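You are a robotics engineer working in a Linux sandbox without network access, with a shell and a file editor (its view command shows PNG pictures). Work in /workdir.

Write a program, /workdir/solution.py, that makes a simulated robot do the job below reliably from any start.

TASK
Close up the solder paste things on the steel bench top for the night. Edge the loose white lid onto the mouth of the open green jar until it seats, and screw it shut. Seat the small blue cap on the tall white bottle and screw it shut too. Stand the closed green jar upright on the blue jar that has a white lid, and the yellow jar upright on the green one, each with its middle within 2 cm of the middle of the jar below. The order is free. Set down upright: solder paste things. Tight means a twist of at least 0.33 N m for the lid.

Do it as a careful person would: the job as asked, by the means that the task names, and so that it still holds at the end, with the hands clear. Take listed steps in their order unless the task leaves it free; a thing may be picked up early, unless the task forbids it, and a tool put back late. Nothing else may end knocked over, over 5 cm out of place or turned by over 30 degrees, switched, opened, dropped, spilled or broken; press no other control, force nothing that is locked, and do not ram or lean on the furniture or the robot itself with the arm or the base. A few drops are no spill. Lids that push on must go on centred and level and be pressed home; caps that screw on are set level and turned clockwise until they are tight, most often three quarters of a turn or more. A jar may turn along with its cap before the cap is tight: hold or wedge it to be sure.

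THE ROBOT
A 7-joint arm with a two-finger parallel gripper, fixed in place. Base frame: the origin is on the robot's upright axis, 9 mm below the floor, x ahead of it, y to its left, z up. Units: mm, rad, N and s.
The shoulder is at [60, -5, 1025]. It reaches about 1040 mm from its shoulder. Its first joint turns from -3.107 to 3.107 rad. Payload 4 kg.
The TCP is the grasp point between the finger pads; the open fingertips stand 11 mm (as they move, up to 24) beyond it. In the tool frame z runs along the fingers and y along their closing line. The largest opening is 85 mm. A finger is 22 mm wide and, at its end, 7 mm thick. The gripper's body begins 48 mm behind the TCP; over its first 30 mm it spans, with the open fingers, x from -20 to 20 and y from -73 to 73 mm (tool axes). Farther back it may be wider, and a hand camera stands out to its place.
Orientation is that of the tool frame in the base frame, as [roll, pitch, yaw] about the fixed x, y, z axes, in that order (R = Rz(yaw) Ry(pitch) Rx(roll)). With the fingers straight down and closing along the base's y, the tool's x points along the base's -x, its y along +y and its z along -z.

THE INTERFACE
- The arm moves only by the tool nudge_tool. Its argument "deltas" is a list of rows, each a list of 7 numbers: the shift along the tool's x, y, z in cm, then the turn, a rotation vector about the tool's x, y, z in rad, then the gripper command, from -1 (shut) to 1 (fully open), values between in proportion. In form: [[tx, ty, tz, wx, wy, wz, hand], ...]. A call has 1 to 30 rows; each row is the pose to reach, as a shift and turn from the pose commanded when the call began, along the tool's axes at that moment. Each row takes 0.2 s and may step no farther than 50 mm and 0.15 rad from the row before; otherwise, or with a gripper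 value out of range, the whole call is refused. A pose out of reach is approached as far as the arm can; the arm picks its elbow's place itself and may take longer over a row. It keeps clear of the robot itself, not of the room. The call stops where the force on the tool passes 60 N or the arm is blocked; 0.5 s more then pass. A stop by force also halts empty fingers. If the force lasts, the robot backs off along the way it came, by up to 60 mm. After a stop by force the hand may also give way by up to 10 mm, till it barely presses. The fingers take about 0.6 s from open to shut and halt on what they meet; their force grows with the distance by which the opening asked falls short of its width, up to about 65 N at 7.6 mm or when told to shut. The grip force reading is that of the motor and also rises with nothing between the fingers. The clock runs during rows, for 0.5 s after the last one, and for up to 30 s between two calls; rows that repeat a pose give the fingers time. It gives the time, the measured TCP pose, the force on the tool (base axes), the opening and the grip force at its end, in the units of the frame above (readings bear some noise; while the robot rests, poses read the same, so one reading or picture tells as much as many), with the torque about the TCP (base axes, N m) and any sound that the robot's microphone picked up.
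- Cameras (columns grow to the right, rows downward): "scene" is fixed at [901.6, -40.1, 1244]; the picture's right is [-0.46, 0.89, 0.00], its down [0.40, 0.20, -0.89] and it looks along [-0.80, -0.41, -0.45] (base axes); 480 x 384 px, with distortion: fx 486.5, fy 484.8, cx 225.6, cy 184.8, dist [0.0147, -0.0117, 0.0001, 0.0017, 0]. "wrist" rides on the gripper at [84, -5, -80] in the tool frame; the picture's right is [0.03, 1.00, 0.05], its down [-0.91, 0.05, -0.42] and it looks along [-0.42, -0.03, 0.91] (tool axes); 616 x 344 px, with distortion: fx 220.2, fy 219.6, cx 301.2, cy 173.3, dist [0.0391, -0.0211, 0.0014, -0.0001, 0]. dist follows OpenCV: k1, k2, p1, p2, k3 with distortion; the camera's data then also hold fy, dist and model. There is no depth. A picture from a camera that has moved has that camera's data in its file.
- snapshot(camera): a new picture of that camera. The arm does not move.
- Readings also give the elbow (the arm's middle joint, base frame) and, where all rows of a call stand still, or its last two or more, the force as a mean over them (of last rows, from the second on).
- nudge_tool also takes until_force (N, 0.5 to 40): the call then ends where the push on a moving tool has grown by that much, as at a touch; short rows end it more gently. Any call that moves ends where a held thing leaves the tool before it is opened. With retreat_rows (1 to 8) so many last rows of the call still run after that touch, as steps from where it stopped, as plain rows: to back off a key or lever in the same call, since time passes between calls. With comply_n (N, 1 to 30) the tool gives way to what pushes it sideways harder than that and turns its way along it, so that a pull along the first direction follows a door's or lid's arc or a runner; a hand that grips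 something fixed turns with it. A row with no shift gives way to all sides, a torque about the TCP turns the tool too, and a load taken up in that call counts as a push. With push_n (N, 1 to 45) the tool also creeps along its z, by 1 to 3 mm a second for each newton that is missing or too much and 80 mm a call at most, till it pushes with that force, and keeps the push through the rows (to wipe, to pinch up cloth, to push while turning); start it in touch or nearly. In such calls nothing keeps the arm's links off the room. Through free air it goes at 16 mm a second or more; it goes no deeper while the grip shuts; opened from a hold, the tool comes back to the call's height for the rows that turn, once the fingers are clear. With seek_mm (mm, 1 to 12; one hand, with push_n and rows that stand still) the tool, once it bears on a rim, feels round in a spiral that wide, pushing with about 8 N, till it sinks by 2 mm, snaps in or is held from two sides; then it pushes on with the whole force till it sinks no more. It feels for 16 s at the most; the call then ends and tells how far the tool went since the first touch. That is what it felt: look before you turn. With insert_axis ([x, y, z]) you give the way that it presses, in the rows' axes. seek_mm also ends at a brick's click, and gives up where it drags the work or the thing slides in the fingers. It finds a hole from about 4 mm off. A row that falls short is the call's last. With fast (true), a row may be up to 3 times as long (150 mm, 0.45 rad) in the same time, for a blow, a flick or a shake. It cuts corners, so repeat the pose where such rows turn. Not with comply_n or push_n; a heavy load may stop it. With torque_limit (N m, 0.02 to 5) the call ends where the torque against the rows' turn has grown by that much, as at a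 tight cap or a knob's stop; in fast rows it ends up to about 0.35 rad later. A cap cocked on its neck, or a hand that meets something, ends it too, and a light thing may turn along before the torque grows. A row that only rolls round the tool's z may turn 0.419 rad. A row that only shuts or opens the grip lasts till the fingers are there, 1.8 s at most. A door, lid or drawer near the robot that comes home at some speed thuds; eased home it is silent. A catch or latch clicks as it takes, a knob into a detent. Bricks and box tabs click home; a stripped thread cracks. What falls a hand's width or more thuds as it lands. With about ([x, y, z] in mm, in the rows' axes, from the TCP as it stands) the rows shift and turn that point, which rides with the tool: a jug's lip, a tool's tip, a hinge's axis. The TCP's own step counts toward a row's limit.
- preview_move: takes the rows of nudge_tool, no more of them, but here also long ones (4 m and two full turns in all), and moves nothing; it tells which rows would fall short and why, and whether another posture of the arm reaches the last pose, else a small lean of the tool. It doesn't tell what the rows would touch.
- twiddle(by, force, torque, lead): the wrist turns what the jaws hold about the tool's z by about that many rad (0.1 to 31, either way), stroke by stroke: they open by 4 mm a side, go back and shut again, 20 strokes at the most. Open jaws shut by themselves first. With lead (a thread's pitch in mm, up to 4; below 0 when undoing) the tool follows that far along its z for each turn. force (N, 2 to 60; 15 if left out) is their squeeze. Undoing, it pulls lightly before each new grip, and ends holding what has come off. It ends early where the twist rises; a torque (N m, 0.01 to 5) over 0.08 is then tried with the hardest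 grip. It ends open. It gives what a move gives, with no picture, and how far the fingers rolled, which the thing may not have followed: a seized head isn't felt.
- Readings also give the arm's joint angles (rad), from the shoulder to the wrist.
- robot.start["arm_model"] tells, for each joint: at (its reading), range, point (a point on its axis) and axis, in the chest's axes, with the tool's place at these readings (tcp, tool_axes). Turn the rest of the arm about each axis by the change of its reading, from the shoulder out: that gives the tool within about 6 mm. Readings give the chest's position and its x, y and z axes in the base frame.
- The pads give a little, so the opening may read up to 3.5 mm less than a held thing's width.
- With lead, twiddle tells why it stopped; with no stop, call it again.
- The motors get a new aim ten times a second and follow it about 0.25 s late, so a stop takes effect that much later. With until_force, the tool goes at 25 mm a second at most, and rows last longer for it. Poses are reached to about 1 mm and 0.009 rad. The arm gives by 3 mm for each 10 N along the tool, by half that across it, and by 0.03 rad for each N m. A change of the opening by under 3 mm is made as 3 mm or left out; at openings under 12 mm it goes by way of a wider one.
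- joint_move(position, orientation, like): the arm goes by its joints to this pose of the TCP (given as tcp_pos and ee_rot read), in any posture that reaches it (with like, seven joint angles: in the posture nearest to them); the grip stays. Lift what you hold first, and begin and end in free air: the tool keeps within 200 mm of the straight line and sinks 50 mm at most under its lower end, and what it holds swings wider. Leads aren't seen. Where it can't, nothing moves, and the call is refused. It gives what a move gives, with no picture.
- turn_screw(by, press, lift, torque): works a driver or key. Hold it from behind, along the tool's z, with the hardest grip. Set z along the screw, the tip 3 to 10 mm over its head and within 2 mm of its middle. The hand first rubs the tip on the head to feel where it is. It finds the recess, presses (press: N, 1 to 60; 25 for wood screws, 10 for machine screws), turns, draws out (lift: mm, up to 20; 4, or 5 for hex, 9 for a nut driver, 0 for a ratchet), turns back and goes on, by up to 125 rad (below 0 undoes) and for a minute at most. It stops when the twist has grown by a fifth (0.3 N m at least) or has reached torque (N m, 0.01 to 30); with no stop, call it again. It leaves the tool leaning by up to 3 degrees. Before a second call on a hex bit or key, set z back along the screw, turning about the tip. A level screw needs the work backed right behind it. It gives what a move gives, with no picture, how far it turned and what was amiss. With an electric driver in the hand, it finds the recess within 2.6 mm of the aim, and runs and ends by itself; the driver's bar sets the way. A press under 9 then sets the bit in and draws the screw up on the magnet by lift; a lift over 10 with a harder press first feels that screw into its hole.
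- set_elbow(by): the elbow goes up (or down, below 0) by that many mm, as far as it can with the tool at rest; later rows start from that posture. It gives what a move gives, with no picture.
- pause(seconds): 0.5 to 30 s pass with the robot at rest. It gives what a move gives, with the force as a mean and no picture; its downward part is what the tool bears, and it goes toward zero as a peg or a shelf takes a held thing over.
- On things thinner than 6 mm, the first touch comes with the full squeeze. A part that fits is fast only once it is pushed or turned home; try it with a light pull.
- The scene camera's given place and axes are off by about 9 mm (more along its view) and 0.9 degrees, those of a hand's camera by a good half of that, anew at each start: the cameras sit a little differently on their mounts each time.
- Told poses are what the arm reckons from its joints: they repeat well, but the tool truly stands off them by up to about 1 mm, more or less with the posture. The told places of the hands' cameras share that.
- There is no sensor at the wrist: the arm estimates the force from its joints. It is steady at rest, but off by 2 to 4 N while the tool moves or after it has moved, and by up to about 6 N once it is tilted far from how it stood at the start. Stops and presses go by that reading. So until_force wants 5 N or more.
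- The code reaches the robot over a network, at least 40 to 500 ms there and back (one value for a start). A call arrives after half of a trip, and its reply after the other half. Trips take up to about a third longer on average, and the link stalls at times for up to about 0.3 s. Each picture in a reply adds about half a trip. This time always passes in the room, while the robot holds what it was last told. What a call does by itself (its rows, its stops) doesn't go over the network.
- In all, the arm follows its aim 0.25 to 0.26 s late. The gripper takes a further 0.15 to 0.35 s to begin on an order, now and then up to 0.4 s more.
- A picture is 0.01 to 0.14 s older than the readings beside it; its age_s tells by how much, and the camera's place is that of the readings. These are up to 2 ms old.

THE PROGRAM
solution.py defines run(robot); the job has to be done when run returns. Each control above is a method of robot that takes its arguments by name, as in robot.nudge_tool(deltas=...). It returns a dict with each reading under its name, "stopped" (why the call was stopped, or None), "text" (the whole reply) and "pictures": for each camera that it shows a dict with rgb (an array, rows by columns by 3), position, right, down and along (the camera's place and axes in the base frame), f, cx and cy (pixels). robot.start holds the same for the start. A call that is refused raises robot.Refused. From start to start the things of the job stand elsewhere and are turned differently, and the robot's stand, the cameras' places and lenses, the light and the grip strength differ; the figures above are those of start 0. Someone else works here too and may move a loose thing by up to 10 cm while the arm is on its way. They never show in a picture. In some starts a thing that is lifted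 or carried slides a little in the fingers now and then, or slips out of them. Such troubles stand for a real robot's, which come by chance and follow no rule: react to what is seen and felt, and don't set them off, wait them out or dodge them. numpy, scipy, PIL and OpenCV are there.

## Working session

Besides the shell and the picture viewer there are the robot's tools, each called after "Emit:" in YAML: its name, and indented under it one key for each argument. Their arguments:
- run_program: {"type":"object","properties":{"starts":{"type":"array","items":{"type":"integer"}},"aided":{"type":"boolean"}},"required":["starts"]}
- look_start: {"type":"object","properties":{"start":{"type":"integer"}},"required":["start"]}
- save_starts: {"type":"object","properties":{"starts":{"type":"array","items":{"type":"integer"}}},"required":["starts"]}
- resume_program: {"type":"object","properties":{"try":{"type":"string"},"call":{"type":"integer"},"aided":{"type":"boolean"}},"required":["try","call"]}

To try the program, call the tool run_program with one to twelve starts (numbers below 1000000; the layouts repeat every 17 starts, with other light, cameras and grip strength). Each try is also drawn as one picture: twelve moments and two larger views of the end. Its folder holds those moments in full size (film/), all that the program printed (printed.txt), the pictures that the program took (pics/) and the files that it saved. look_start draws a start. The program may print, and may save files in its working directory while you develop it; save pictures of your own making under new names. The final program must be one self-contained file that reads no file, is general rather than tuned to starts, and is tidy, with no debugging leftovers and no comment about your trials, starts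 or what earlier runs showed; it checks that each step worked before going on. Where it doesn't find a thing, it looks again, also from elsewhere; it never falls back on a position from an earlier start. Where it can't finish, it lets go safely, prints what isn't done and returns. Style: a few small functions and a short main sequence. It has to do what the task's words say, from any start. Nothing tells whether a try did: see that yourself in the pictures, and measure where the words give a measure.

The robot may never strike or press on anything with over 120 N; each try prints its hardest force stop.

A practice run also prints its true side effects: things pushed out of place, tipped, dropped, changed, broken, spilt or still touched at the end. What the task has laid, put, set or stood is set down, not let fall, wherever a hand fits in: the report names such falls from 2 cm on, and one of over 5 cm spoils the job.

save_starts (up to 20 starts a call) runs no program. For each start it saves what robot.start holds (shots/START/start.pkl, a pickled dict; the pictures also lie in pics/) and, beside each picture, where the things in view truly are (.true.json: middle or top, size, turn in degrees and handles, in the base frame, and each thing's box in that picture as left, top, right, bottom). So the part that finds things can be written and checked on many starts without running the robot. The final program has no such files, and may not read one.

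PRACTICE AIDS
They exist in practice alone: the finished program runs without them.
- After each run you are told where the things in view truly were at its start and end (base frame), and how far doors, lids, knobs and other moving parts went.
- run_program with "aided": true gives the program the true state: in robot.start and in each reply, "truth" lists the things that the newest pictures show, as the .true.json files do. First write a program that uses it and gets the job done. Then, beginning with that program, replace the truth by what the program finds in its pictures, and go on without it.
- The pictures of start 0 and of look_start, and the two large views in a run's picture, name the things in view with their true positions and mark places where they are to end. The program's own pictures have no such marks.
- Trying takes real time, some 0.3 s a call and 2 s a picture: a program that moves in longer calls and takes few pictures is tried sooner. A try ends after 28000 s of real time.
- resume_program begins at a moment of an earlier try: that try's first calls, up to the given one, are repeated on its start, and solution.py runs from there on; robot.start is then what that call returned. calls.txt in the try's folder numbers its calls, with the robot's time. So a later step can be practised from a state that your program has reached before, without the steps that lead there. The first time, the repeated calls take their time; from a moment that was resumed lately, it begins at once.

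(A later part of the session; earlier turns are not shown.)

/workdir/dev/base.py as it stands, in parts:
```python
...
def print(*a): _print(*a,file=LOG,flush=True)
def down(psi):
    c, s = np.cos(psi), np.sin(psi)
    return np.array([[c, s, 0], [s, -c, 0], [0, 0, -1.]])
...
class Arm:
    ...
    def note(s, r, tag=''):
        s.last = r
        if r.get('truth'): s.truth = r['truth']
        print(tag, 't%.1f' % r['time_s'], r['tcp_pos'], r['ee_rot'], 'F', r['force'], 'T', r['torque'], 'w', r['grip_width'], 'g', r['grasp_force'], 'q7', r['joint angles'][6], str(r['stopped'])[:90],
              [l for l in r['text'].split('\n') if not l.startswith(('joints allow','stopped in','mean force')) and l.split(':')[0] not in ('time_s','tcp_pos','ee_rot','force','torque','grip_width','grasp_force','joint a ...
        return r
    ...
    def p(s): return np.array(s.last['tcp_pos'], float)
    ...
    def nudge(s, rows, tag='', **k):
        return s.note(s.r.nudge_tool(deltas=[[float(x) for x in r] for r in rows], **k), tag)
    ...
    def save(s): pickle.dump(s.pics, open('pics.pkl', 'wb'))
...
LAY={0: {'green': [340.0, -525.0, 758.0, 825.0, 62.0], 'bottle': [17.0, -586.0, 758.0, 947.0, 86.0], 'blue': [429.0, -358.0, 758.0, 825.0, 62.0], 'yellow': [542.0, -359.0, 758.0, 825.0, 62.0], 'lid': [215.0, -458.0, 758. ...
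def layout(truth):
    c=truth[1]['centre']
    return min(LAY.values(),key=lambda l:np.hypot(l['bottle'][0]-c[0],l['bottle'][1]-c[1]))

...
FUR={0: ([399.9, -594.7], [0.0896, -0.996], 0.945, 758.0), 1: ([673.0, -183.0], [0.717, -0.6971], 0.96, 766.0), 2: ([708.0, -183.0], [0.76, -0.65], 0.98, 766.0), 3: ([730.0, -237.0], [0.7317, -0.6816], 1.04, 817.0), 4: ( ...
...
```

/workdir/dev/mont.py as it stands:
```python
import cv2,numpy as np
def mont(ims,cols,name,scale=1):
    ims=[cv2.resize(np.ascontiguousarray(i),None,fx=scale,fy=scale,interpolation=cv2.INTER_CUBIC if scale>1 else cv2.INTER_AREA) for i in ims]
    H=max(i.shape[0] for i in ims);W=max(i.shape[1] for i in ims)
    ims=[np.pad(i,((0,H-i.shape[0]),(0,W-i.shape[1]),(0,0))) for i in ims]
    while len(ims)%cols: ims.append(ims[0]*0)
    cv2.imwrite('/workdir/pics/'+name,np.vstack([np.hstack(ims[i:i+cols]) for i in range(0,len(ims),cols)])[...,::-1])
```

View /workdir/pics/surveys.png

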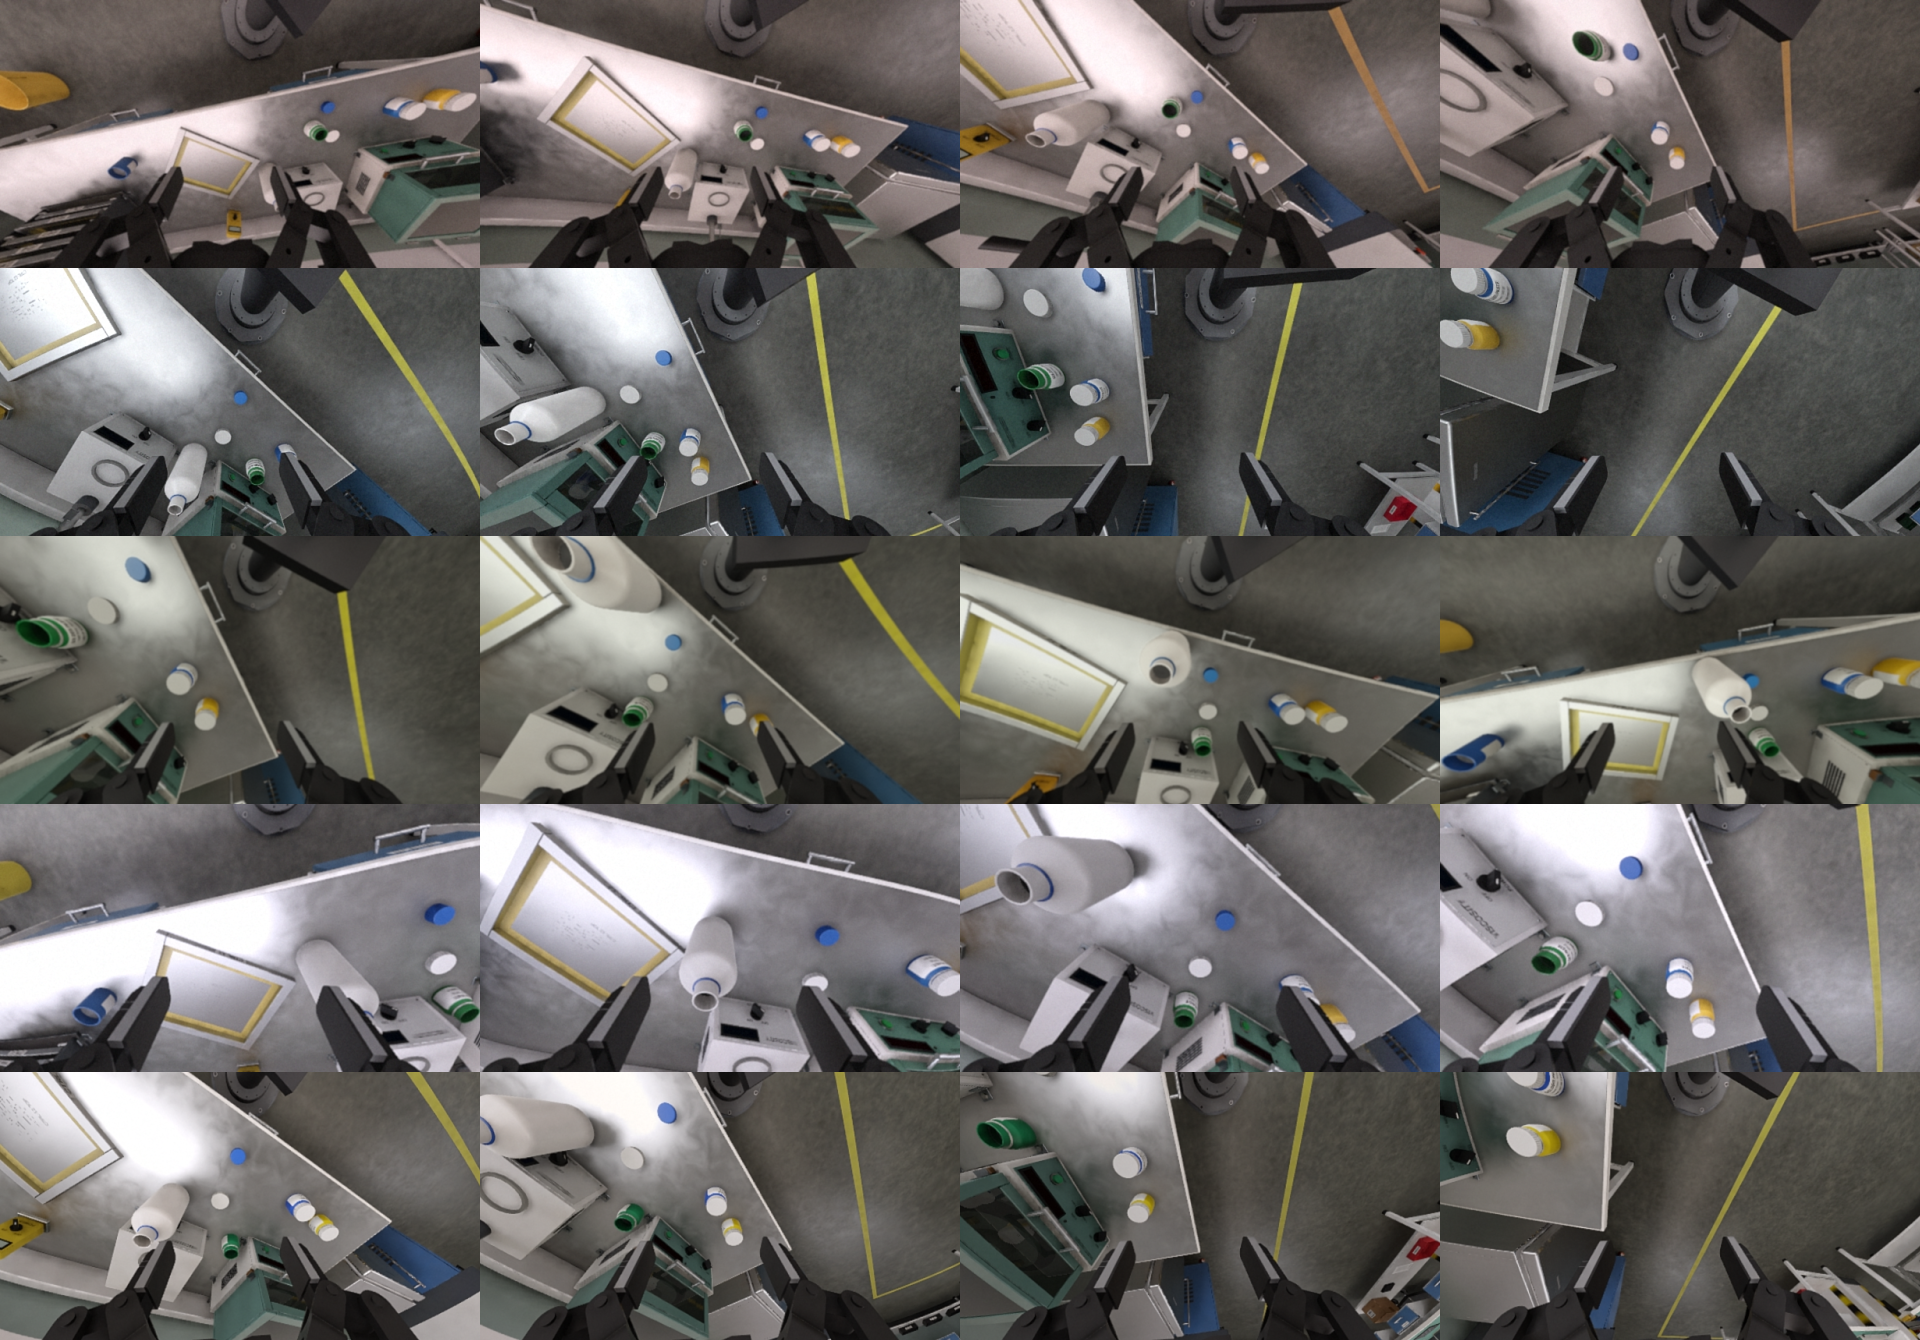

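```bash
cd /workdir && cat > dev/v3.py <<'E'
import pickle,numpy as np,collections
np.set_printoptions(suppress=True,precision=3,linewidth=200)
M=collections.Counter();C=[];D=[];F=[];Q=[]
for i in range(80):
    s=pickle.load(open(f'shots/{i}/start.pkl','rb')); w=s['pictures']['wrist']
    M[(w.get('model'),w['rgb'].shape,len(w.get('dist',[])))]+=1; C.append(s['chest position']); D.append(w['dist']); F.append([w['f'],w['cx'],w['cy']]); Q.append(s['joint angles'])
print(M); 
for A in (C,D,F,Q): print(np.min(A,0),np.max(A,0))
print(s['arm_model']); print(s.keys())
print(np.array(Q[:17]))
E
python3 dev/v3.py; cat runs/010_start13/log.txt | cut -c1-220 | head -40
```

```text
Counter({('radial', (344, 616, 3), 5): 80})
[  -0.2   -0.3 1024.6] [   0.2    0.3 1025. ]
[-0.018 -0.033 -0.002 -0.002  0.   ] [0.062 0.019 0.003 0.002 0.   ]
[126.8 289.5 161.7] [258.5 324.3 182.3]
[-2.178 -0.597 -1.443  1.03  -0.513  1.398 -2.875] [2.066 0.51  1.723 1.593 0.579 1.981 2.681]
{'at': [-0.76655, 0.08465, 0.36477, 1.2596, -0.03159, 1.80345, -2.01882], 'range': [[-3.05433, 3.05433], [-2.19911, 2.19911], [-3.05433, 3.05433], [0.03491, 2.53073], [-3.05433, 3.05433], [-2.04204, 2.04204], [-3.05433, 3.05433]], 'point': [[60.0, 0.0, -128.4], [56.3, -3.9, 0.0], [64.7, -20.8, 209.6], [83.3, -30.4, 419.1], [176.8, -210.6, 466.8], [221.6, -303.4, 491.1], [221.8, -303.2, 323.7]], 'axis': [[0.0, 0.0, 1.0], [0.6937, 0.7203, 0.0], [-0.0609, 0.0587, -0.9964], [0.9041, 0.4263, -0.0302], [-0.4213, 0.8773, -0.2298], [0.9014, 0.433, 0.0005], [-0.0002, -0.0009, 1.0]], 'slides': [False, False, False, False, False, False, False], 'tcp': [221.8, -303.1, 181.6], 'tool_axes': [[-1.0, 0.0002, -0.0002], [0.0002, 1.0, 0.0009], [0.0002, 0.0009, -1.0]]}
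dict_keys(['stopped', 'text', 'time_s', 'tcp_pos', 'ee_rot', 'force', 'torque', 'grip_width', 'grasp_force', 'joint angles', 'elbow', 'chest position', 'chest axes', 'pictures', 'arm_model'])
[[ 0.052  0.227  0.545  1.473 -0.117  1.473 -2.649]
 [-1.051  0.07   0.002  1.426  0.     1.646 -2.091]
 [ 0.136  0.22   0.557  1.365 -0.115  1.588 -2.735]
 [-0.452  0.234  0.335  1.309 -0.077  1.611 -2.367]
 [-1.197  0.342  0.393  1.398 -0.129  1.426 -1.555]
 [-1.766  0.208  0.393  1.365 -0.079  1.583 -0.991]
 [-0.019  0.016  0.344  1.367 -0.005  1.759 -2.78 ]
 [-2.178 -0.469 -1.243  1.41  -0.464  1.861 -2.314]
 [-0.169  0.367  0.595  1.396 -0.204  1.44  -2.381]
 [-0.463  0.237  0.272  1.201 -0.065  1.712 -2.423]
 [ 0.005  0.122  0.585  1.395 -0.07   1.644 -2.573]
 [-0.867  0.049  0.01   1.471  0.     1.621 -2.264]
 [-1.154  0.08   0.007  1.435  0.     1.627 -1.983]
 [-0.438  0.07   0.443  1.216 -0.031  1.864 -2.271]
 [ 0.021  0.024  0.302  1.3   -0.009  1.819 -2.864]
 [ 1.77  -0.49   1.227  1.593  0.464  1.709  2.625]
 [ 1.869 -0.555  1.161  1.506  0.525  1.838  2.524]]
move t3.0 [-78.2, -375.3, 1225.5] [-3.142, 0.002, 1.764] F [1.3, 1.2, 0.2] T [-0.09, 0.05, 0.11] w 85.3 g 0.1 q7 -2.314 None []
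move t5.6 [95.0, -399.8, 1224.8] [-3.14, 0.0, 2.199] F [0.8, 1.2, -0.3] T [-0.27, 0.03, 0.0] w 85.3 g 0.1 q7 -2.365 None []
move t7.5 [260.4, -345.5, 1225.9] [3.142, -0.003, 2.635] F [0.4, 2.4, 0.5] T [-0.39, -0.01, 0.02] w 85.3 g 0.0 q7 -2.414 None []
move t9.3 [387.5, -228.7, 1225.8] [-3.138, 0.004, 3.073] F [0.2, 2.1, -0.1] T [-0.26, 0.07, 0.09] w 85.3 g 0.0 q7 -2.459 None []
move t11.8 [454.3, -71.6, 1226.3] [3.136, 0.003, -2.774] F [0.1, 1.2, 2.2] T [-0.31, -0.12, -0.11] w 85.3 g 0.0 q7 -2.492 None []
move t13.6 [446.7, 104.7, 1224.7] [-3.136, -0.007, -2.339] F [0.6, 0.4, 0.7] T [-0.08, -0.04, -0.02] w 85.3 g 0.0 q7 -2.55 None []
move t20.4 [69.8, -524.4, 1200.2] [3.138, -0.002, 2.253] F [0.4, -0.5, 0.0] T [0.03, 0.02, -0.08] w 85.3 g 0.1 q7 -2.477 None ['out of reach, approached as far as the arm can: row 18 (row 18: joint 6 at its end (1 is at 
move t22.0 [25.0, -598.9, 1109.7] [-3.14, -0.002, 2.052] F [0.4, 1.6, 0.6] T [-0.27, -0.09, 0.05] w 85.3 g 0.4 q7 -2.588 None []
move t23.4 [36.1, -617.5, 1111.8] [-3.138, 0.0, 2.054] F [0.5, 1.5, 1.7] T [-0.36, 0.11, 0.19] w 85.3 g 0.1 q7 -2.613 None ['out of reach, approached as far as the arm can: row 1 (row 1: joint 6 at its end (1 is at the s
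move t24.6 [35.3, -616.7, 1115.5] [3.141, 0.009, 2.054] F [0.9, 1.8, 0.6] T [-0.26, 0.12, 0.1] w 85.3 g 0.1 q7 -2.611 None ['out of reach, approached as far as the arm can: row 1 (row 1: joint 6 at its end (1 is at the s
move t27.6 [118.2, -371.6, 1163.8] [-3.133, -0.004, 2.263] F [0.9, 1.0, -0.7] T [-0.13, 0.03, 0.13] w 85.3 g 0.0 q7 -2.602 None []
move t29.4 [119.0, -373.3, 987.4] [3.138, 0.003, 2.272] F [0.6, 0.6, 0.5] T [-0.08, 0.08, 0.07] w 85.3 g 0.1 q7 -2.592 None []
move t31.0 [117.0, -371.4, 916.6] [3.14, 0.003, 2.272] F [0.7, -0.4, 0.6] T [-0.08, 0.04, 0.09] w 85.3 g 0.1 q7 -2.595 None []
move t33.2 [118.4, -371.9, 1164.6] [-3.14, -0.004, 2.264] F [1.9, 0.7, -0.1] T [-0.27, 0.27, 0.03] w 85.3 g 0.1 q7 -2.608 None []
move t34.7 [157.9, -521.8, 1164.7] [3.14, 0.002, 2.302] F [0.2, 0.9, 0.2] T [-0.22, 0.06, 0.07] w 85.3 g 0.0 q7 -2.588 None []
move t37.5 [156.3, -522.0, 979.0] [-3.138, 0.0, 2.293] F [-0.2, 0.7, -0.4] T [-0.15, 0.0, 0.11] w 85.3 g 0.1 q7 -2.611 None []
move t38.9 [157.7, -521.3, 909.9] [-3.138, 0.0, 2.293] F [1.1, 1.3, 0.5] T [-0.23, 0.03, 0.06] w 85.3 g 0.2 q7 -2.604 None []
move t41.1 [156.8, -522.0, 1164.8] [3.136, 0.0, 2.293] F [1.5, 0.1, -1.3] T [0.06, 0.18, -0.02] w 85.3 g 0.1 q7 -2.595 None []
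move t42.4 [192.3, -556.5, 1163.4] [-3.138, 0.0, 2.369] F [0.3, -0.5, -0.3] T [-0.08, 0.03, 0.04] w 85.3 g 0.1 q7 -2.573 None ['out of reach, approached as far as the arm can: row 2 (row 2: joint 6 at its end (1 is at th
move t43.6 [201.1, -560.4, 1161.6] [-3.138, 0.009, 2.376] F [0.2, -0.1, 0.1] T [0.1, -0.02, 0.06] w 85.3 g 0.1 q7 -2.578 None ['out of reach, approached as far as the arm can: row 1 (row 1: joint 6 at its end (1 is at th
move t44.9 [202.6, -561.7, 1160.7] [-3.138, 0.01, 2.386] F [-0.3, -0.1, 0.1] T [0.03, -0.11, 0.12] w 85.3 g 0.0 q7 -2.571 None ['out of reach, approached as far as the arm can: row 1 (row 1: joint 6 at its end (1 is at t
move t46.1 [204.1, -564.4, 1159.6] [-3.13, 0.019, 2.386] F [-0.3, 0.2, -0.1] T [-0.21, -0.01, 0.17] w 85.3 g 0.1 q7 -2.573 None ['out of reach, approached as far as the arm can: row 1 (row 1: joint 6 at its end (1 is at 
move t47.3 [206.3, -564.7, 1159.7] [-3.129, 0.019, 2.395] F [-0.2, -0.2, 0.3] T [-0.04, -0.24, -0.04] w 85.3 g 0.1 q7 -2.567 None ['out of reach, approached as far as the arm can: row 1 (row 1: joint 6 at its end (1 is a
move t48.5 [207.7, -565.8, 1158.5] [-3.129, 0.019, 2.395] F [0.2, -0.2, 0.5] T [-0.04, 0.01, 0.06] w 85.3 g 0.0 q7 -2.569 None ['out of reach, approached as far as the arm can: row 1 (row 1: joint 6 at its end (1 is at t
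move t49.6 [222.9, -580.9, 1134.0] [-3.138, 0.01, 2.424] F [0.2, 0.2, -0.5] T [-0.13, -0.04, 0.11] w 85.3 g 0.2 q7 -2.557 None ['out of reach, approached as far as the arm can: row 1 (row 1: joint 6 at its end (1 is at t
move t52.1 [292.3, -651.3, 970.6] [-3.136, 0.005, 2.557] F [1.2, 0.9, 0.4] T [-0.24, 0.0, 0.15] w 85.3 g 0.2 q7 -2.494 None []
skip green_nadir
move t54.0 [291.7, -651.1, 972.2] [-3.136, 0.005, 2.557] F [1.8, 0.5, 0.3] T [-0.15, 0.19, 0.16] w 85.3 g 0.1 q7 -2.494 None ['out of reach, approached as far as the arm can: row 1 (row 1: joint 4 at its end (1 is at the
skip blue_high
skip blue_mid
skip blue_low
move t55.5 [290.8, -650.2, 977.4] [-3.134, 0.007, 2.557] F [2.5, 0.3, -0.4] T [-0.02, 0.36, 0.05] w 85.3 g 0.1 q7 -2.494 None ['out of reach, approached as far as the arm can: row 1 (row 1: joint 4 at its end (1 is at th
skip yellow_high
skip calib
skip calib
skip calib
skip calib
skip calib
skip calib
move t58.5 [522.7, -384.5, 964.8] [-3.138, -0.002, -2.697] F [1.4, 0.3, 0.9] T [-0.05, 0.17, 0.05] w 40.1 g 0.0 q7 -2.065 None []
```

```bash
cd /workdir && cat > dev/e8.py <<'E'
def run(robot):
    a = Arm(robot)
    try: go(a, robot)
    finally: a.save()
def go(a, robot):
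    L = dict(layout(a.truth)); k=[i for i in LAY if LAY[i]==L][0]; s,z0=FUR[k][2:]
    def snap(tag):
        a.snap(tag=tag); T=a.truth
        for n,t in zip(('green','bottle','blue','yellow'),T): L[n]=t['centre'][:2]+t['foot_top_z']+[t['size'][0]]
        for t in T:
            if t['name']=='lid' and abs(t['foot_top_z'][0]-z0)<5: L['cap' if t['size'][2]>18 else 'lid']=t['centre'][:2]+t['foot_top_z']+[t['size'][0]]
        a.pics[-1]['L']=dict(L); a.pics[-1]['k']=k
    azs=np.radians(np.arange(-112,33,8.))
    if np.arctan2(a.p[1],a.p[0]-60)>-.7: azs=azs[::-1]
    z=min(a.p[2],1200)
    for i,az in enumerate(azs):
        r=400+60*(i%2); p=np.array([60+r*np.cos(az),r*np.sin(az),z])
        R=Rot.from_rotvec(.45*np.array([np.sin(az),-np.cos(az),0])).as_matrix()@down(az+1.57)
        if i==0:
            a.note(robot.joint_move(position=list(p),orientation=list(Rot.from_matrix(R).as_euler('xyz')),like=[az,0,0,1.5,0,1.2,1.57]),'jm')
        else:
            p0,R0=a.p,a.R; w=Rot.from_matrix(R0.T@R).as_rotvec()
            a.nudge([[*(R0.T@(p-p0)*t/10),*(w*t),1] for t in (1/3,2/3,1,1)],'mv')
        print(a.last['joint angles'],a.last['elbow'])
        snap('survey')
E
cat dev/base.py dev/e8.py > solution.py
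```

```text
(no output)
```

Emit:
run_program:
  starts: [0,1,2,3,4,5,6,7,8,9,10,11]
  aided: true

```text
start 0: the program ran to its end; ended at 53 s after 38 calls; force stops 0; side effects: none; picture: runs/012_start0/film.png
truly, at the start (base frame, mm): solder paste jar middle [340.0, -525.0, 792.0], turned -172.0 degrees; alcohol bottle middle [17.0, -586.0, 853.0], turned 75.0 degrees; solder paste jar middle [429.0, -358.0, 792.0], turned 160.0 degrees; solder paste jar middle [542.0, -359.0, 792.0], turned -2.0 degrees; lid middle [429.0, -358.0, 822.0], turned 160.0 degrees; lid middle [542.0, -359.0, 822.0], turned -2.0 degrees
truly, at the end (base frame, mm): solder paste jar middle [340.0, -525.0, 792.0], turned -172.0 degrees; alcohol bottle middle [17.0, -586.0, 853.0], turned 75.0 degrees; solder paste jar middle [429.0, -358.0, 792.0], turned 160.0 degrees; solder paste jar middle [542.0, -359.0, 792.0], turned -2.0 degrees; lid middle [174.0, -348.0, 768.0], turned 26.0 degrees; viscometer spindle middle [114.0, -748.0, 989.0], turned to 0.0 degrees (shut 0.0, open 360.0); paste stencil middle [-291.0, -601.0, 767.0], turned -118.0 degrees
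truly, parts that move: paste mixer start button slides from 0 (shut) to 4 (open) mm: -0 at the start, -0 to -0 on the way, -0 at the end; paste mixer time dial turns from 0 (shut) to 180 (open) degrees: -0 at the start, -0 to -0 on the way, -0 at the end; paste mixer power switch turns from 0 (shut) to 90 (open) degrees: 0 at the start, 0 to 0 on the way, 0 at the end; paste mixer lid turns from 0 (shut) to 85 (open) degrees: -0 at the start, -0 to -0 on the way, -0 at the end; viscometer spindle turns from 0 (shut) to 360 (open) degrees: 0 at the start, 0 to 0 on the way, 0 at the end; viscometer power switch turns from 0 (shut) to 90 (open) degrees: 0 at the start, 0 to 0 on the way, 0 at the end; viscometer head slides from 0 (shut) to 52 (open) mm: 0 at the start, 0 to 0 on the way, 0 at the end

start 1: the program ran to its end; ended at 39 s after 38 calls; force stops 0; side effects: none; picture: runs/012_start1/film.png
truly, at the start (base frame, mm): solder paste jar middle [520.0, -217.0, 801.0], turned -92.0 degrees; alcohol bottle middle [202.0, -328.0, 862.0], turned -114.0 degrees; solder paste jar middle [526.0, -72.0, 801.0], turned -138.0 degrees; solder paste jar middle [637.0, 4.0, 801.0], turned 63.0 degrees; lid middle [344.0, -215.0, 777.0], turned 93.0 degrees; viscometer spindle middle [554.0, -492.0, 1001.0], turned to 0.0 degrees (shut 0.0, open 360.0); viscometer head middle [586.0, -526.0, 1092.0], slid to 0.0 (shut 0.0, open 53.0); lid middle [456.0, -300.0, 773.0], turned 95.0 degrees
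truly, at the end (base frame, mm): solder paste jar middle [520.0, -217.0, 801.0], turned -92.0 degrees; alcohol bottle middle [202.0, -328.0, 862.0], turned -114.0 degrees; solder paste jar middle [526.0, -72.0, 801.0], turned -138.0 degrees; solder paste jar middle [637.0, 4.0, 801.0], turned 63.0 degrees; lid middle [526.0, -72.0, 831.0], turned -138.0 degrees
truly, parts that move: viscometer spindle turns from 0 (shut) to 360 (open) degrees: 0 at the start, 0 to 0 on the way, 0 at the end; viscometer head slides from 0 (shut) to 53 (open) mm: 0 at the start, 0 to 0 on the way, 0 at the end; viscometer power switch turns from 0 (shut) to 90 (open) degrees: 0 at the start, 0 to 0 on the way, 0 at the end; paste mixer start button slides from 0 (shut) to 4 (open) mm: -0 at the start, -0 to -0 on the way, -0 at the end; paste mixer lid turns from 0 (shut) to 85 (open) degrees: -0 at the start, -0 to -0 on the way, -0 at the end; paste mixer time dial turns from 0 (shut) to 180 (open) degrees: 0 at the start, 0 to 0 on the way, 0 at the end

start 2: the program ran to its end; ended at 55 s after 38 calls; force stops 0; side effects: none; picture: runs/012_start2/film.png
truly, at the start (base frame, mm): solder paste jar middle [414.0, -301.0, 801.0], turned -125.0 degrees; alcohol bottle middle [428.0, -567.0, 864.0], turned 67.0 degrees; solder paste jar middle [585.0, -63.0, 801.0], turned -158.0 degrees; solder paste jar middle [670.0, 38.0, 801.0], turned 65.0 degrees; lid middle [585.0, -63.0, 832.0], turned -158.0 degrees; lid middle [388.0, -216.0, 777.0], turned 51.0 degrees; lid middle [509.0, -273.0, 773.0], turned 6.0 degrees; lid middle [670.0, 38.0, 832.0], turned 65.0 degrees; paste mixer start button middle [708.0, -183.0, 817.0], slid to -0.0 (shut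 0.0, open 4.0); viscometer spindle middle [607.0, -505.0, 1006.0], turned to 0.0 degrees (shut 0.0, open 360.0)
truly, at the end (base frame, mm): solder paste jar middle [414.0, -301.0, 801.0], turned -125.0 degrees; alcohol bottle middle [428.0, -567.0, 864.0], turned 67.0 degrees; solder paste jar middle [585.0, -63.0, 801.0], turned -158.0 degrees; solder paste jar middle [670.0, 38.0, 801.0], turned 65.0 degrees
truly, parts that move: paste mixer start button slides from 0 (shut) to 4 (open) mm: -0 at the start, -0 to -0 on the way, -0 at the end; viscometer spindle turns from 0 (shut) to 360 (open) degrees: 0 at the start, 0 to 0 on the way, 0 at the end; paste mixer time dial turns from 0 (shut) to 180 (open) degrees: 0 at the start, 0 to 0 on the way, 0 at the end; paste mixer lid turns from 0 (shut) to 85 (open) degrees: -0 at the start, -0 to -0 on the way, -0 at the end; paste mixer power switch turns from 0 (shut) to 90 (open) degrees: 0 at the start, 0 to 0 on the way, 0 at the end; viscometer head slides from 0 (shut) to 54 (open) mm: 0 at the start, 0 to 0 on the way, 0 at the end; viscometer power switch turns from 0 (shut) to 90 (open) degrees: 0 at the start, 0 to 0 on the way, 0 at the end

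start 3: the program ran to its end; ended at 57 s after 38 calls; force stops 0; side effects: none; picture: runs/012_start3/film.png
truly, at the start (base frame, mm): solder paste jar middle [549.0, -444.0, 854.0], turned -145.0 degrees; alcohol bottle middle [234.0, -374.0, 921.0], turned 39.0 degrees; solder paste jar middle [559.0, -156.0, 854.0], turned -161.0 degrees; solder paste jar middle [646.0, -58.0, 854.0], turned 61.0 degrees; lid middle [355.0, -315.0, 828.0], turned 0.0 degrees; lid middle [559.0, -156.0, 887.0], turned -161.0 degrees; lid middle [470.0, -378.0, 825.0], turned 25.0 degrees; viscometer spindle middle [607.0, -574.0, 1071.0], turned to 0.0 degrees (shut 0.0, open 360.0); viscometer power switch middle [537.0, -509.0, 864.0], turned to 0.0 degrees (shut 0.0, open 90.0); lid middle [646.0, -58.0, 887.0], turned 61.0 degrees; viscometer head middle [643.0, -611.0, 1169.0], slid to 0.0 (shut 0.0, open 58.0); paste mixer start button middle [729.0, -238.0, 871.0], slid to -0.0 (shut 0.0, open 4.0)
truly, at the end (base frame, mm): solder paste jar middle [549.0, -444.0, 854.0], turned -145.0 degrees; alcohol bottle middle [234.0, -374.0, 921.0], turned 39.0 degrees; solder paste jar middle [559.0, -156.0, 854.0], turned -161.0 degrees; solder paste jar middle [646.0, -58.0, 854.0], turned 61.0 degrees
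truly, parts that move: viscometer spindle turns from 0 (shut) to 360 (open) degrees: 0 at the start, 0 to 0 on the way, 0 at the end; viscometer power switch turns from 0 (shut) to 90 (open) degrees: 0 at the start, 0 to 0 on the way, 0 at the end; viscometer head slides from 0 (shut) to 58 (open) mm: 0 at the start, 0 to 0 on the way, 0 at the end; paste mixer start button slides from 0 (shut) to 4 (open) mm: -0 at the start, -0 to -0 on the way, -0 at the end; paste mixer time dial turns from 0 (shut) to 180 (open) degrees: 0 at the start, 0 to 0 on the way, 0 at the end; paste mixer power switch turns from 0 (shut) to 90 (open) degrees: 0 at the start, 0 to 0 on the way, 0 at the end; paste mixer lid turns from 0 (shut) to 85 (open) degrees: -0 at the start, -0 to -0 on the way, -0 at the end

start 4: the program ran to its end; ended at 42 s after 38 calls; force stops 0; side effects: none; picture: runs/012_start4/film.png
truly, at the start (base frame, mm): solder paste jar middle [344.0, -590.0, 767.0], turned -136.0 degrees; alcohol bottle middle [144.0, -668.0, 828.0], turned 40.0 degrees; solder paste jar middle [390.0, -484.0, 767.0], turned 150.0 degrees; solder paste jar middle [504.0, -516.0, 767.0], turned -9.0 degrees; lid middle [150.0, -414.0, 744.0], turned -53.0 degrees; viscometer spindle middle [-23.0, -741.0, 963.0], turned to 0.0 degrees (shut 0.0, open 360.0); lid middle [184.0, -554.0, 741.0], turned -62.0 degrees; viscometer head middle [-29.0, -786.0, 1051.0], slid to 0.0 (shut 0.0, open 52.0); viscometer power switch middle [-14.0, -654.0, 777.0], turned to 0.0 degrees (shut 0.0, open 90.0); paste mixer start button middle [285.0, -643.0, 782.0], slid to -0.0 (shut 0.0, open 4.0); lid middle [390.0, -484.0, 797.0], turned 150.0 degrees;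 paste mixer lid middle [365.0, -780.0, 928.0], turned to -0.0 degrees (shut 0.0, open 85.0); paste mixer time dial middle [378.0, -646.0, 777.0], turned to 0.0 degrees (shut 0.0, open 180.0)
truly, at the end (base frame, mm): solder paste jar middle [344.0, -590.0, 767.0], turned -136.0 degrees; alcohol bottle middle [144.0, -668.0, 828.0], turned 40.0 degrees; solder paste jar middle [390.0, -484.0, 767.0], turned 150.0 degrees; solder paste jar middle [504.0, -516.0, 767.0], turned -9.0 degrees
truly, parts that move: viscometer spindle turns from 0 (shut) to 360 (open) degrees: 0 at the start, 0 to 0 on the way, 0 at the end; viscometer head slides from 0 (shut) to 52 (open) mm: 0 at the start, 0 to 0 on the way, 0 at the end; viscometer power switch turns from 0 (shut) to 90 (open) degrees: 0 at the start, 0 to 0 on the way, 0 at the end; paste mixer start button slides from 0 (shut) to 4 (open) mm: -0 at the start, -0 to -0 on the way, -0 at the end; paste mixer lid turns from 0 (shut) to 85 (open) degrees: -0 at the start, -0 to -0 on the way, -0 at the end; paste mixer time dial turns from 0 (shut) to 180 (open) degrees: 0 at the start, 0 to 0 on the way, 0 at the end; paste mixer power switch turns from 0 (shut) to 90 (open) degrees: 0 at the start, 0 to 0 on the way, 0 at the end

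start 5: the program ran to its end; ended at 46 s after 38 calls; force stops 0; side effects: none; picture: runs/012_start5/film.png
truly, at the start (base frame, mm): solder paste jar middle [283.0, -563.0, 805.0], turned -114.0 degrees; alcohol bottle middle [-16.0, -560.0, 867.0], turned 2.0 degrees; solder paste jar middle [315.0, -457.0, 805.0], turned 159.0 degrees; solder paste jar middle [436.0, -436.0, 805.0], turned 10.0 degrees; lid middle [42.0, -426.0, 781.0], turned -12.0 degrees
truly, at the end (base frame, mm): solder paste jar middle [283.0, -563.0, 805.0], turned -114.0 degrees; alcohol bottle middle [-16.0, -560.0, 867.0], turned 2.0 degrees; solder paste jar middle [315.0, -457.0, 805.0], turned 159.0 degrees; solder paste jar middle [436.0, -436.0, 805.0], turned 10.0 degrees
truly, parts that move: viscometer spindle turns from 0 (shut) to 360 (open) degrees: 0 at the start, 0 to 0 on the way, 0 at the end; viscometer head slides from 0 (shut) to 54 (open) mm: 0 at the start, 0 to 0 on the way, 0 at the end; viscometer power switch turns from 0 (shut) to 90 (open) degrees: 0 at the start, 0 to 0 on the way, 0 at the end; paste mixer start button slides from 0 (shut) to 4 (open) mm: -0 at the start, -0 to -0 on the way, -0 at the end; paste mixer time dial turns from 0 (shut) to 180 (open) degrees: -0 at the start, -0 to -0 on the way, -0 at the end; paste mixer lid turns from 0 (shut) to 85 (open) degrees: -0 at the start, -0 to -0 on the way, -0 at the end

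start 6: the program ran to its end; ended at 49 s after 38 calls; force stops 0; side effects: none; picture: runs/012_start6/film.png
truly, at the start (base frame, mm): solder paste jar middle [371.0, -526.0, 905.0], turned 74.0 degrees; alcohol bottle middle [26.0, -441.0, 975.0], turned 114.0 degrees; solder paste jar middle [429.0, -331.0, 905.0], turned -178.0 degrees; solder paste jar middle [574.0, -332.0, 905.0], turned 8.0 degrees; lid middle [429.0, -331.0, 939.0], turned -178.0 degrees; lid middle [574.0, -332.0, 939.0], turned 8.0 degrees; lid middle [135.0, -326.0, 878.0], turned 38.0 degrees
truly, at the end (base frame, mm): solder paste jar middle [371.0, -526.0, 905.0], turned 74.0 degrees; alcohol bottle middle [26.0, -441.0, 975.0], turned 114.0 degrees; solder paste jar middle [429.0, -331.0, 905.0], turned -178.0 degrees; solder paste jar middle [574.0, -332.0, 905.0], turned 8.0 degrees; lid middle [135.0, -326.0, 878.0], turned 38.0 degrees; lid middle [195.0, -474.0, 874.0], turned -8.0 degrees; viscometer power switch middle [66.0, -684.0, 916.0], turned to 0.0 degrees (shut 0.0, open 90.0)
truly, parts that move: paste mixer start button slides from 0 (shut) to 4 (open) mm: -0 at the start, -0 to -0 on the way, -0 at the end; paste mixer time dial turns from 0 (shut) to 180 (open) degrees: 0 at the start, 0 to 0 on the way, 0 at the end; paste mixer power switch turns from 0 (shut) to 90 (open) degrees: 0 at the start, 0 to 0 on the way, 0 at the end; paste mixer lid turns from 0 (shut) to 85 (open) degrees: -0 at the start, -0 to -0 on the way, -0 at the end; viscometer spindle turns from 0 (shut) to 360 (open) degrees: 0 at the start, 0 to 0 on the way, 0 at the end; viscometer power switch turns from 0 (shut) to 90 (open) degrees: 0 at the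 start, 0 to 0 on the way, 0 at the end; viscometer head slides from 0 (shut) to 60 (open) mm: 0 at the start, 0 to 0 on the way, 0 at the end

start 7: the program ran to its end; ended at 40 s after 38 calls; force stops 0; side effects: none; picture: runs/012_start7/film.png
truly, at the start (base frame, mm): solder paste jar middle [532.0, -407.0, 821.0], turned 123.0 degrees; alcohol bottle middle [338.0, -497.0, 885.0], turned 7.0 degrees; solder paste jar middle [533.0, -213.0, 821.0], turned -166.0 degrees; solder paste jar middle [622.0, -139.0, 821.0], turned 26.0 degrees; lid middle [533.0, -213.0, 853.0], turned -166.0 degrees; lid middle [622.0, -139.0, 853.0], turned 26.0 degrees
truly, at the end (base frame, mm): solder paste jar middle [532.0, -407.0, 821.0], turned 123.0 degrees; alcohol bottle middle [338.0, -497.0, 885.0], turned 7.0 degrees; solder paste jar middle [533.0, -213.0, 821.0], turned -166.0 degrees; solder paste jar middle [622.0, -139.0, 821.0], turned 26.0 degrees
truly, parts that move: paste mixer start button slides from 0 (shut) to 4 (open) mm: -0 at the start, -0 to -0 on the way, -0 at the end; viscometer spindle turns from 0 (shut) to 360 (open) degrees: 0 at the start, 0 to 0 on the way, 0 at the end; paste mixer lid turns from 0 (shut) to 85 (open) degrees: -0 at the start, -0 to -0 on the way, -0 at the end; viscometer head slides from 0 (shut) to 55 (open) mm: 0 at the start, 0 to 0 on the way, 0 at the end; viscometer power switch turns from 0 (shut) to 90 (open) degrees: 0 at the start, 0 to 0 on the way, 0 at the end

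start 8: the program ran to its end; ended at 40 s after 38 calls; force stops 0; side effects: none; picture: runs/012_start8/film.png
truly, at the start (base frame, mm): solder paste jar middle [274.0, -588.0, 775.0], turned -155.0 degrees; alcohol bottle middle [35.0, -526.0, 836.0], turned -20.0 degrees; solder paste jar middle [373.0, -522.0, 775.0], turned 151.0 degrees; solder paste jar middle [502.0, -526.0, 775.0], turned 3.0 degrees; lid middle [373.0, -522.0, 805.0], turned 151.0 degrees; lid middle [502.0, -526.0, 805.0], turned 3.0 degrees
truly, at the end (base frame, mm): solder paste jar middle [274.0, -588.0, 775.0], turned -155.0 degrees; alcohol bottle middle [35.0, -526.0, 836.0], turned -20.0 degrees; solder paste jar middle [373.0, -522.0, 775.0], turned 151.0 degrees; solder paste jar middle [502.0, -526.0, 775.0], turned 3.0 degrees; lid middle [129.0, -461.0, 752.0], turned -3.0 degrees; viscometer spindle middle [-31.0, -799.0, 973.0], turned to 0.0 degrees (shut 0.0, open 360.0); viscometer power switch middle [-27.0, -711.0, 785.0], turned to 0.0 degrees (shut 0.0, open 90.0)
truly, parts that move: paste mixer start button slides from 0 (shut) to 4 (open) mm: -0 at the start, -0 to -0 on the way, -0 at the end; paste mixer time dial turns from 0 (shut) to 180 (open) degrees: 0 at the start, 0 to 0 on the way, 0 at the end; paste mixer power switch turns from 0 (shut) to 90 (open) degrees: 0 at the start, 0 to 0 on the way, 0 at the end; paste mixer lid turns from 0 (shut) to 85 (open) degrees: -0 at the start, -0 to -0 on the way, -0 at the end; viscometer spindle turns from 0 (shut) to 360 (open) degrees: 0 at the start, 0 to 0 on the way, 0 at the end; viscometer power switch turns from 0 (shut) to 90 (open) degrees: 0 at the start, 0 to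 0 on the way, 0 at the end; viscometer head slides from 0 (shut) to 52 (open) mm: 0 at the start, 0 to 0 on the way, 0 at the end

start 9: the program ran to its end; ended at 39 s after 38 calls; force stops 0; side effects: none; picture: runs/012_start9/film.png
truly, at the start (base frame, mm): solder paste jar middle [357.0, -497.0, 881.0], turned -1.0 degrees; alcohol bottle middle [-2.0, -459.0, 950.0], turned 172.0 degrees; solder paste jar middle [426.0, -368.0, 881.0], turned -177.0 degrees; solder paste jar middle [556.0, -374.0, 881.0], turned -6.0 degrees; lid middle [426.0, -368.0, 915.0], turned -177.0 degrees; lid middle [556.0, -374.0, 915.0], turned -6.0 degrees; lid middle [162.0, -375.0, 855.0], turned 19.0 degrees; paste mixer start button middle [441.0, -571.0, 898.0], slid to -0.0 (shut 0.0, open 4.0); paste mixer time dial middle [546.0, -552.0, 892.0], turned to 0.0 degrees (shut 0.0, open 180.0); lid middle [217.0, -513.0, 851.0], turned 48.0 degrees
truly, at the end (base frame, mm): solder paste jar middle [357.0, -497.0, 881.0], turned -1.0 degrees; alcohol bottle middle [-2.0, -459.0, 950.0], turned 172.0 degrees; solder paste jar middle [426.0, -368.0, 881.0], turned -177.0 degrees; solder paste jar middle [556.0, -374.0, 881.0], turned -6.0 degrees; lid middle [162.0, -375.0, 855.0], turned 19.0 degrees; viscometer spindle middle [120.0, -750.0, 1104.0], turned to 0.0 degrees (shut 0.0, open 360.0); viscometer power switch middle [110.0, -651.0, 892.0], turned to 0.0 degrees (shut 0.0, open 90.0)
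truly, parts that move: paste mixer start button slides from 0 (shut) to 4 (open) mm: -0 at the start, -0 to -0 on the way, -0 at the end; paste mixer time dial turns from 0 (shut) to 180 (open) degrees: 0 at the start, 0 to 0 on the way, 0 at the end; paste mixer power switch turns from 0 (shut) to 90 (open) degrees: 0 at the start, 0 to 0 on the way, 0 at the end; paste mixer lid turns from 0 (shut) to 85 (open) degrees: -0 at the start, -0 to -0 on the way, -0 at the end; viscometer spindle turns from 0 (shut) to 360 (open) degrees: 0 at the start, 0 to 0 on the way, 0 at the end; viscometer power switch turns from 0 (shut) to 90 (open) degrees: 0 at the start, 0 to 0 on the way, 0 at the end; viscometer head slides from 0 (shut) to 59 (open) mm: 0 at the start, 0 to 0 on the way, 0 at the end

start 10: the program ran to its end; ended at 44 s after 38 calls; force stops 0; side effects: none; picture: runs/012_start10/film.png
truly, at the start (base frame, mm): solder paste jar middle [604.0, -138.0, 872.0], turned -76.0 degrees; alcohol bottle middle [297.0, -502.0, 939.0], turned -105.0 degrees; solder paste jar middle [661.0, -2.0, 872.0], turned -151.0 degrees; solder paste jar middle [748.0, 63.0, 872.0], turned 24.0 degrees; lid middle [432.0, -173.0, 846.0], turned -4.0 degrees; lid middle [561.0, -251.0, 842.0], turned 26.0 degrees; lid middle [661.0, -2.0, 905.0], turned -151.0 degrees; paste mixer start button middle [703.0, -225.0, 888.0], slid to -0.0 (shut 0.0, open 4.0); viscometer spindle middle [562.0, -557.0, 1091.0], turned to 0.0 degrees (shut 0.0, open 360.0); viscometer power switch middle [495.0, -487.0, 882.0], turned to 0.0 degrees (shut 0.0, open 90.0)
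truly, at the end (base frame, mm): solder paste jar middle [604.0, -138.0, 872.0], turned -76.0 degrees; alcohol bottle middle [297.0, -502.0, 939.0], turned -105.0 degrees; solder paste jar middle [661.0, -2.0, 872.0], turned -151.0 degrees; solder paste jar middle [748.0, 63.0, 872.0], turned 24.0 degrees
truly, parts that move: paste mixer start button slides from 0 (shut) to 4 (open) mm: -0 at the start, -0 to -0 on the way, -0 at the end; viscometer spindle turns from 0 (shut) to 360 (open) degrees: 0 at the start, 0 to 0 on the way, 0 at the end; viscometer power switch turns from 0 (shut) to 90 (open) degrees: 0 at the start, 0 to 0 on the way, 0 at the end; paste mixer time dial turns from 0 (shut) to 180 (open) degrees: 0 at the start, 0 to 0 on the way, 0 at the end; paste mixer lid turns from 0 (shut) to 85 (open) degrees: -0 at the start, -0 to -0 on the way, -0 at the end; paste mixer power switch turns from 0 (shut) to 90 (open) degrees: 0 at the start, 0 to 0 on the way, 0 at the end; viscometer head slides from 0 (shut) to 58 (open) mm: 0 at the start, 0 to 0 on the way, 0 at the end

start 11: the program ran to its end; ended at 38 s after 38 calls; force stops 0; side effects: none; picture: runs/012_start11/film.png
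truly, at the start (base frame, mm): solder paste jar middle [717.0, -277.0, 868.0], turned -149.0 degrees; alcohol bottle middle [350.0, -417.0, 935.0], turned 40.0 degrees; solder paste jar middle [653.0, 13.0, 868.0], turned -130.0 degrees; solder paste jar middle [756.0, 128.0, 868.0], turned 60.0 degrees; lid middle [463.0, -178.0, 842.0], turned 23.0 degrees; viscometer power switch middle [588.0, -402.0, 878.0], turned to 0.0 degrees (shut 0.0, open 90.0); viscometer spindle middle [664.0, -462.0, 1087.0], turned to 0.0 degrees (shut 0.0, open 360.0); lid middle [595.0, -235.0, 838.0], turned 24.0 degrees
truly, at the end (base frame, mm): solder paste jar middle [717.0, -277.0, 868.0], turned -149.0 degrees; alcohol bottle middle [350.0, -417.0, 935.0], turned 40.0 degrees; solder paste jar middle [653.0, 13.0, 868.0], turned -130.0 degrees; solder paste jar middle [756.0, 128.0, 868.0], turned 60.0 degrees; lid middle [653.0, 13.0, 901.0], turned -130.0 degrees; lid middle [756.0, 128.0, 901.0], turned 60.0 degrees
truly, parts that move: viscometer power switch turns from 0 (shut) to 90 (open) degrees: 0 at the start, 0 to 0 on the way, 0 at the end; viscometer spindle turns from 0 (shut) to 360 (open) degrees: 0 at the start, 0 to 0 on the way, 0 at the end; viscometer head slides from 0 (shut) to 58 (open) mm: 0 at the start, 0 to 0 on the way, 0 at the end; paste mixer start button slides from 0 (shut) to 4 (open) mm: -0 at the start, -0 to -0 on the way, -0 at the end; paste mixer time dial turns from 0 (shut) to 180 (open) degrees: 0 at the start, 0 to 0 on the way, 0 at the end; paste mixer lid turns from 0 (shut) to 85 (open) degrees: -0 at the start, -0 to -0 on the way, -0 at the end
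```

```bash
cd /workdir && head -8 runs/012_start7/log.txt | cut -c1-200; grep -c "out of reach" runs/012*/log.txt | tr '\n' ' '; cat > dev/v2.py <<'E'
import pickle,sys
sys.path.insert(0,'dev')
from mont import mont
I=[]
for st,idx in ((11,(4,6,7,9)),(8,(12,13,14,16)),(4,(3,5,6,8)),(2,(5,8,10,12))):
    P=pickle.load(open(f'runs/012_start{st}/pics.pkl','rb'))
    print(st,P[0]['f'])
    I+=[P[i]['rgb'] for i in idx]
mont(I,4,'surveys.png',.78)
E
python3 dev/v2.py
```

```text
jm t11.9 [399.5, 212.4, 1175.0] [2.693, -0.002, 2.128] F [-0.7, -1.1, -0.1] T [-0.03, -0.24, -0.04] w 85.2 g 0.1 q7 1.6 None []
[0.401, -0.112, -0.129, 1.646, -0.028, 1.157, 1.6] [17.9, -24.0, 1443.1]
mv t13.4 [480.1, 186.9, 1175.9] [2.688, 0.002, 1.993] F [-1.7, 0.9, 0.1] T [-0.15, -0.26, -0.26] w 85.2 g 0.0 q7 1.578 None []
[0.346, 0.026, -0.07, 1.517, 0.0, 1.145, 1.578] [72.1, -1.9, 1445.1]
mv t14.9 [443.7, 110.1, 1174.0] [2.69, -0.003, 1.847] F [-1.2, 1.2, 0.5] T [-0.1, -0.1, -0.06] w 85.2 g 0.1 q7 1.574 None []
[0.272, -0.119, 0.0, 1.658, -0.005, 1.152, 1.574] [12.9, -18.9, 1443.0]
mv t16.4 [516.3, 63.7, 1174.9] [2.7, 0.0, 1.712] F [-0.8, 1.8, 0.1] T [-0.38, -0.01, -0.08] w 85.2 g 0.1 q7 1.583 None []
[0.204, 0.031, 0.075, 1.51, -0.007, 1.159, 1.583] [75.0, -1.9, 1445.1]
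runs/012_start0/log.txt:0 runs/012_start1/log.txt:0 runs/012_start10/log.txt:0 runs/012_start11/log.txt:0 runs/012_start2/log.txt:0 runs/012_start3/log.txt:0 runs/012_start4/log.txt:0 runs/012_start5/log.txt:0 runs/012_start6/log.txt:0 runs/012_start7/log.txt:0 runs/012_start8/log.txt:0 runs/012_start9/log.txt:0 11 226.0
8 188.7
4 180.2
2 230.7
```

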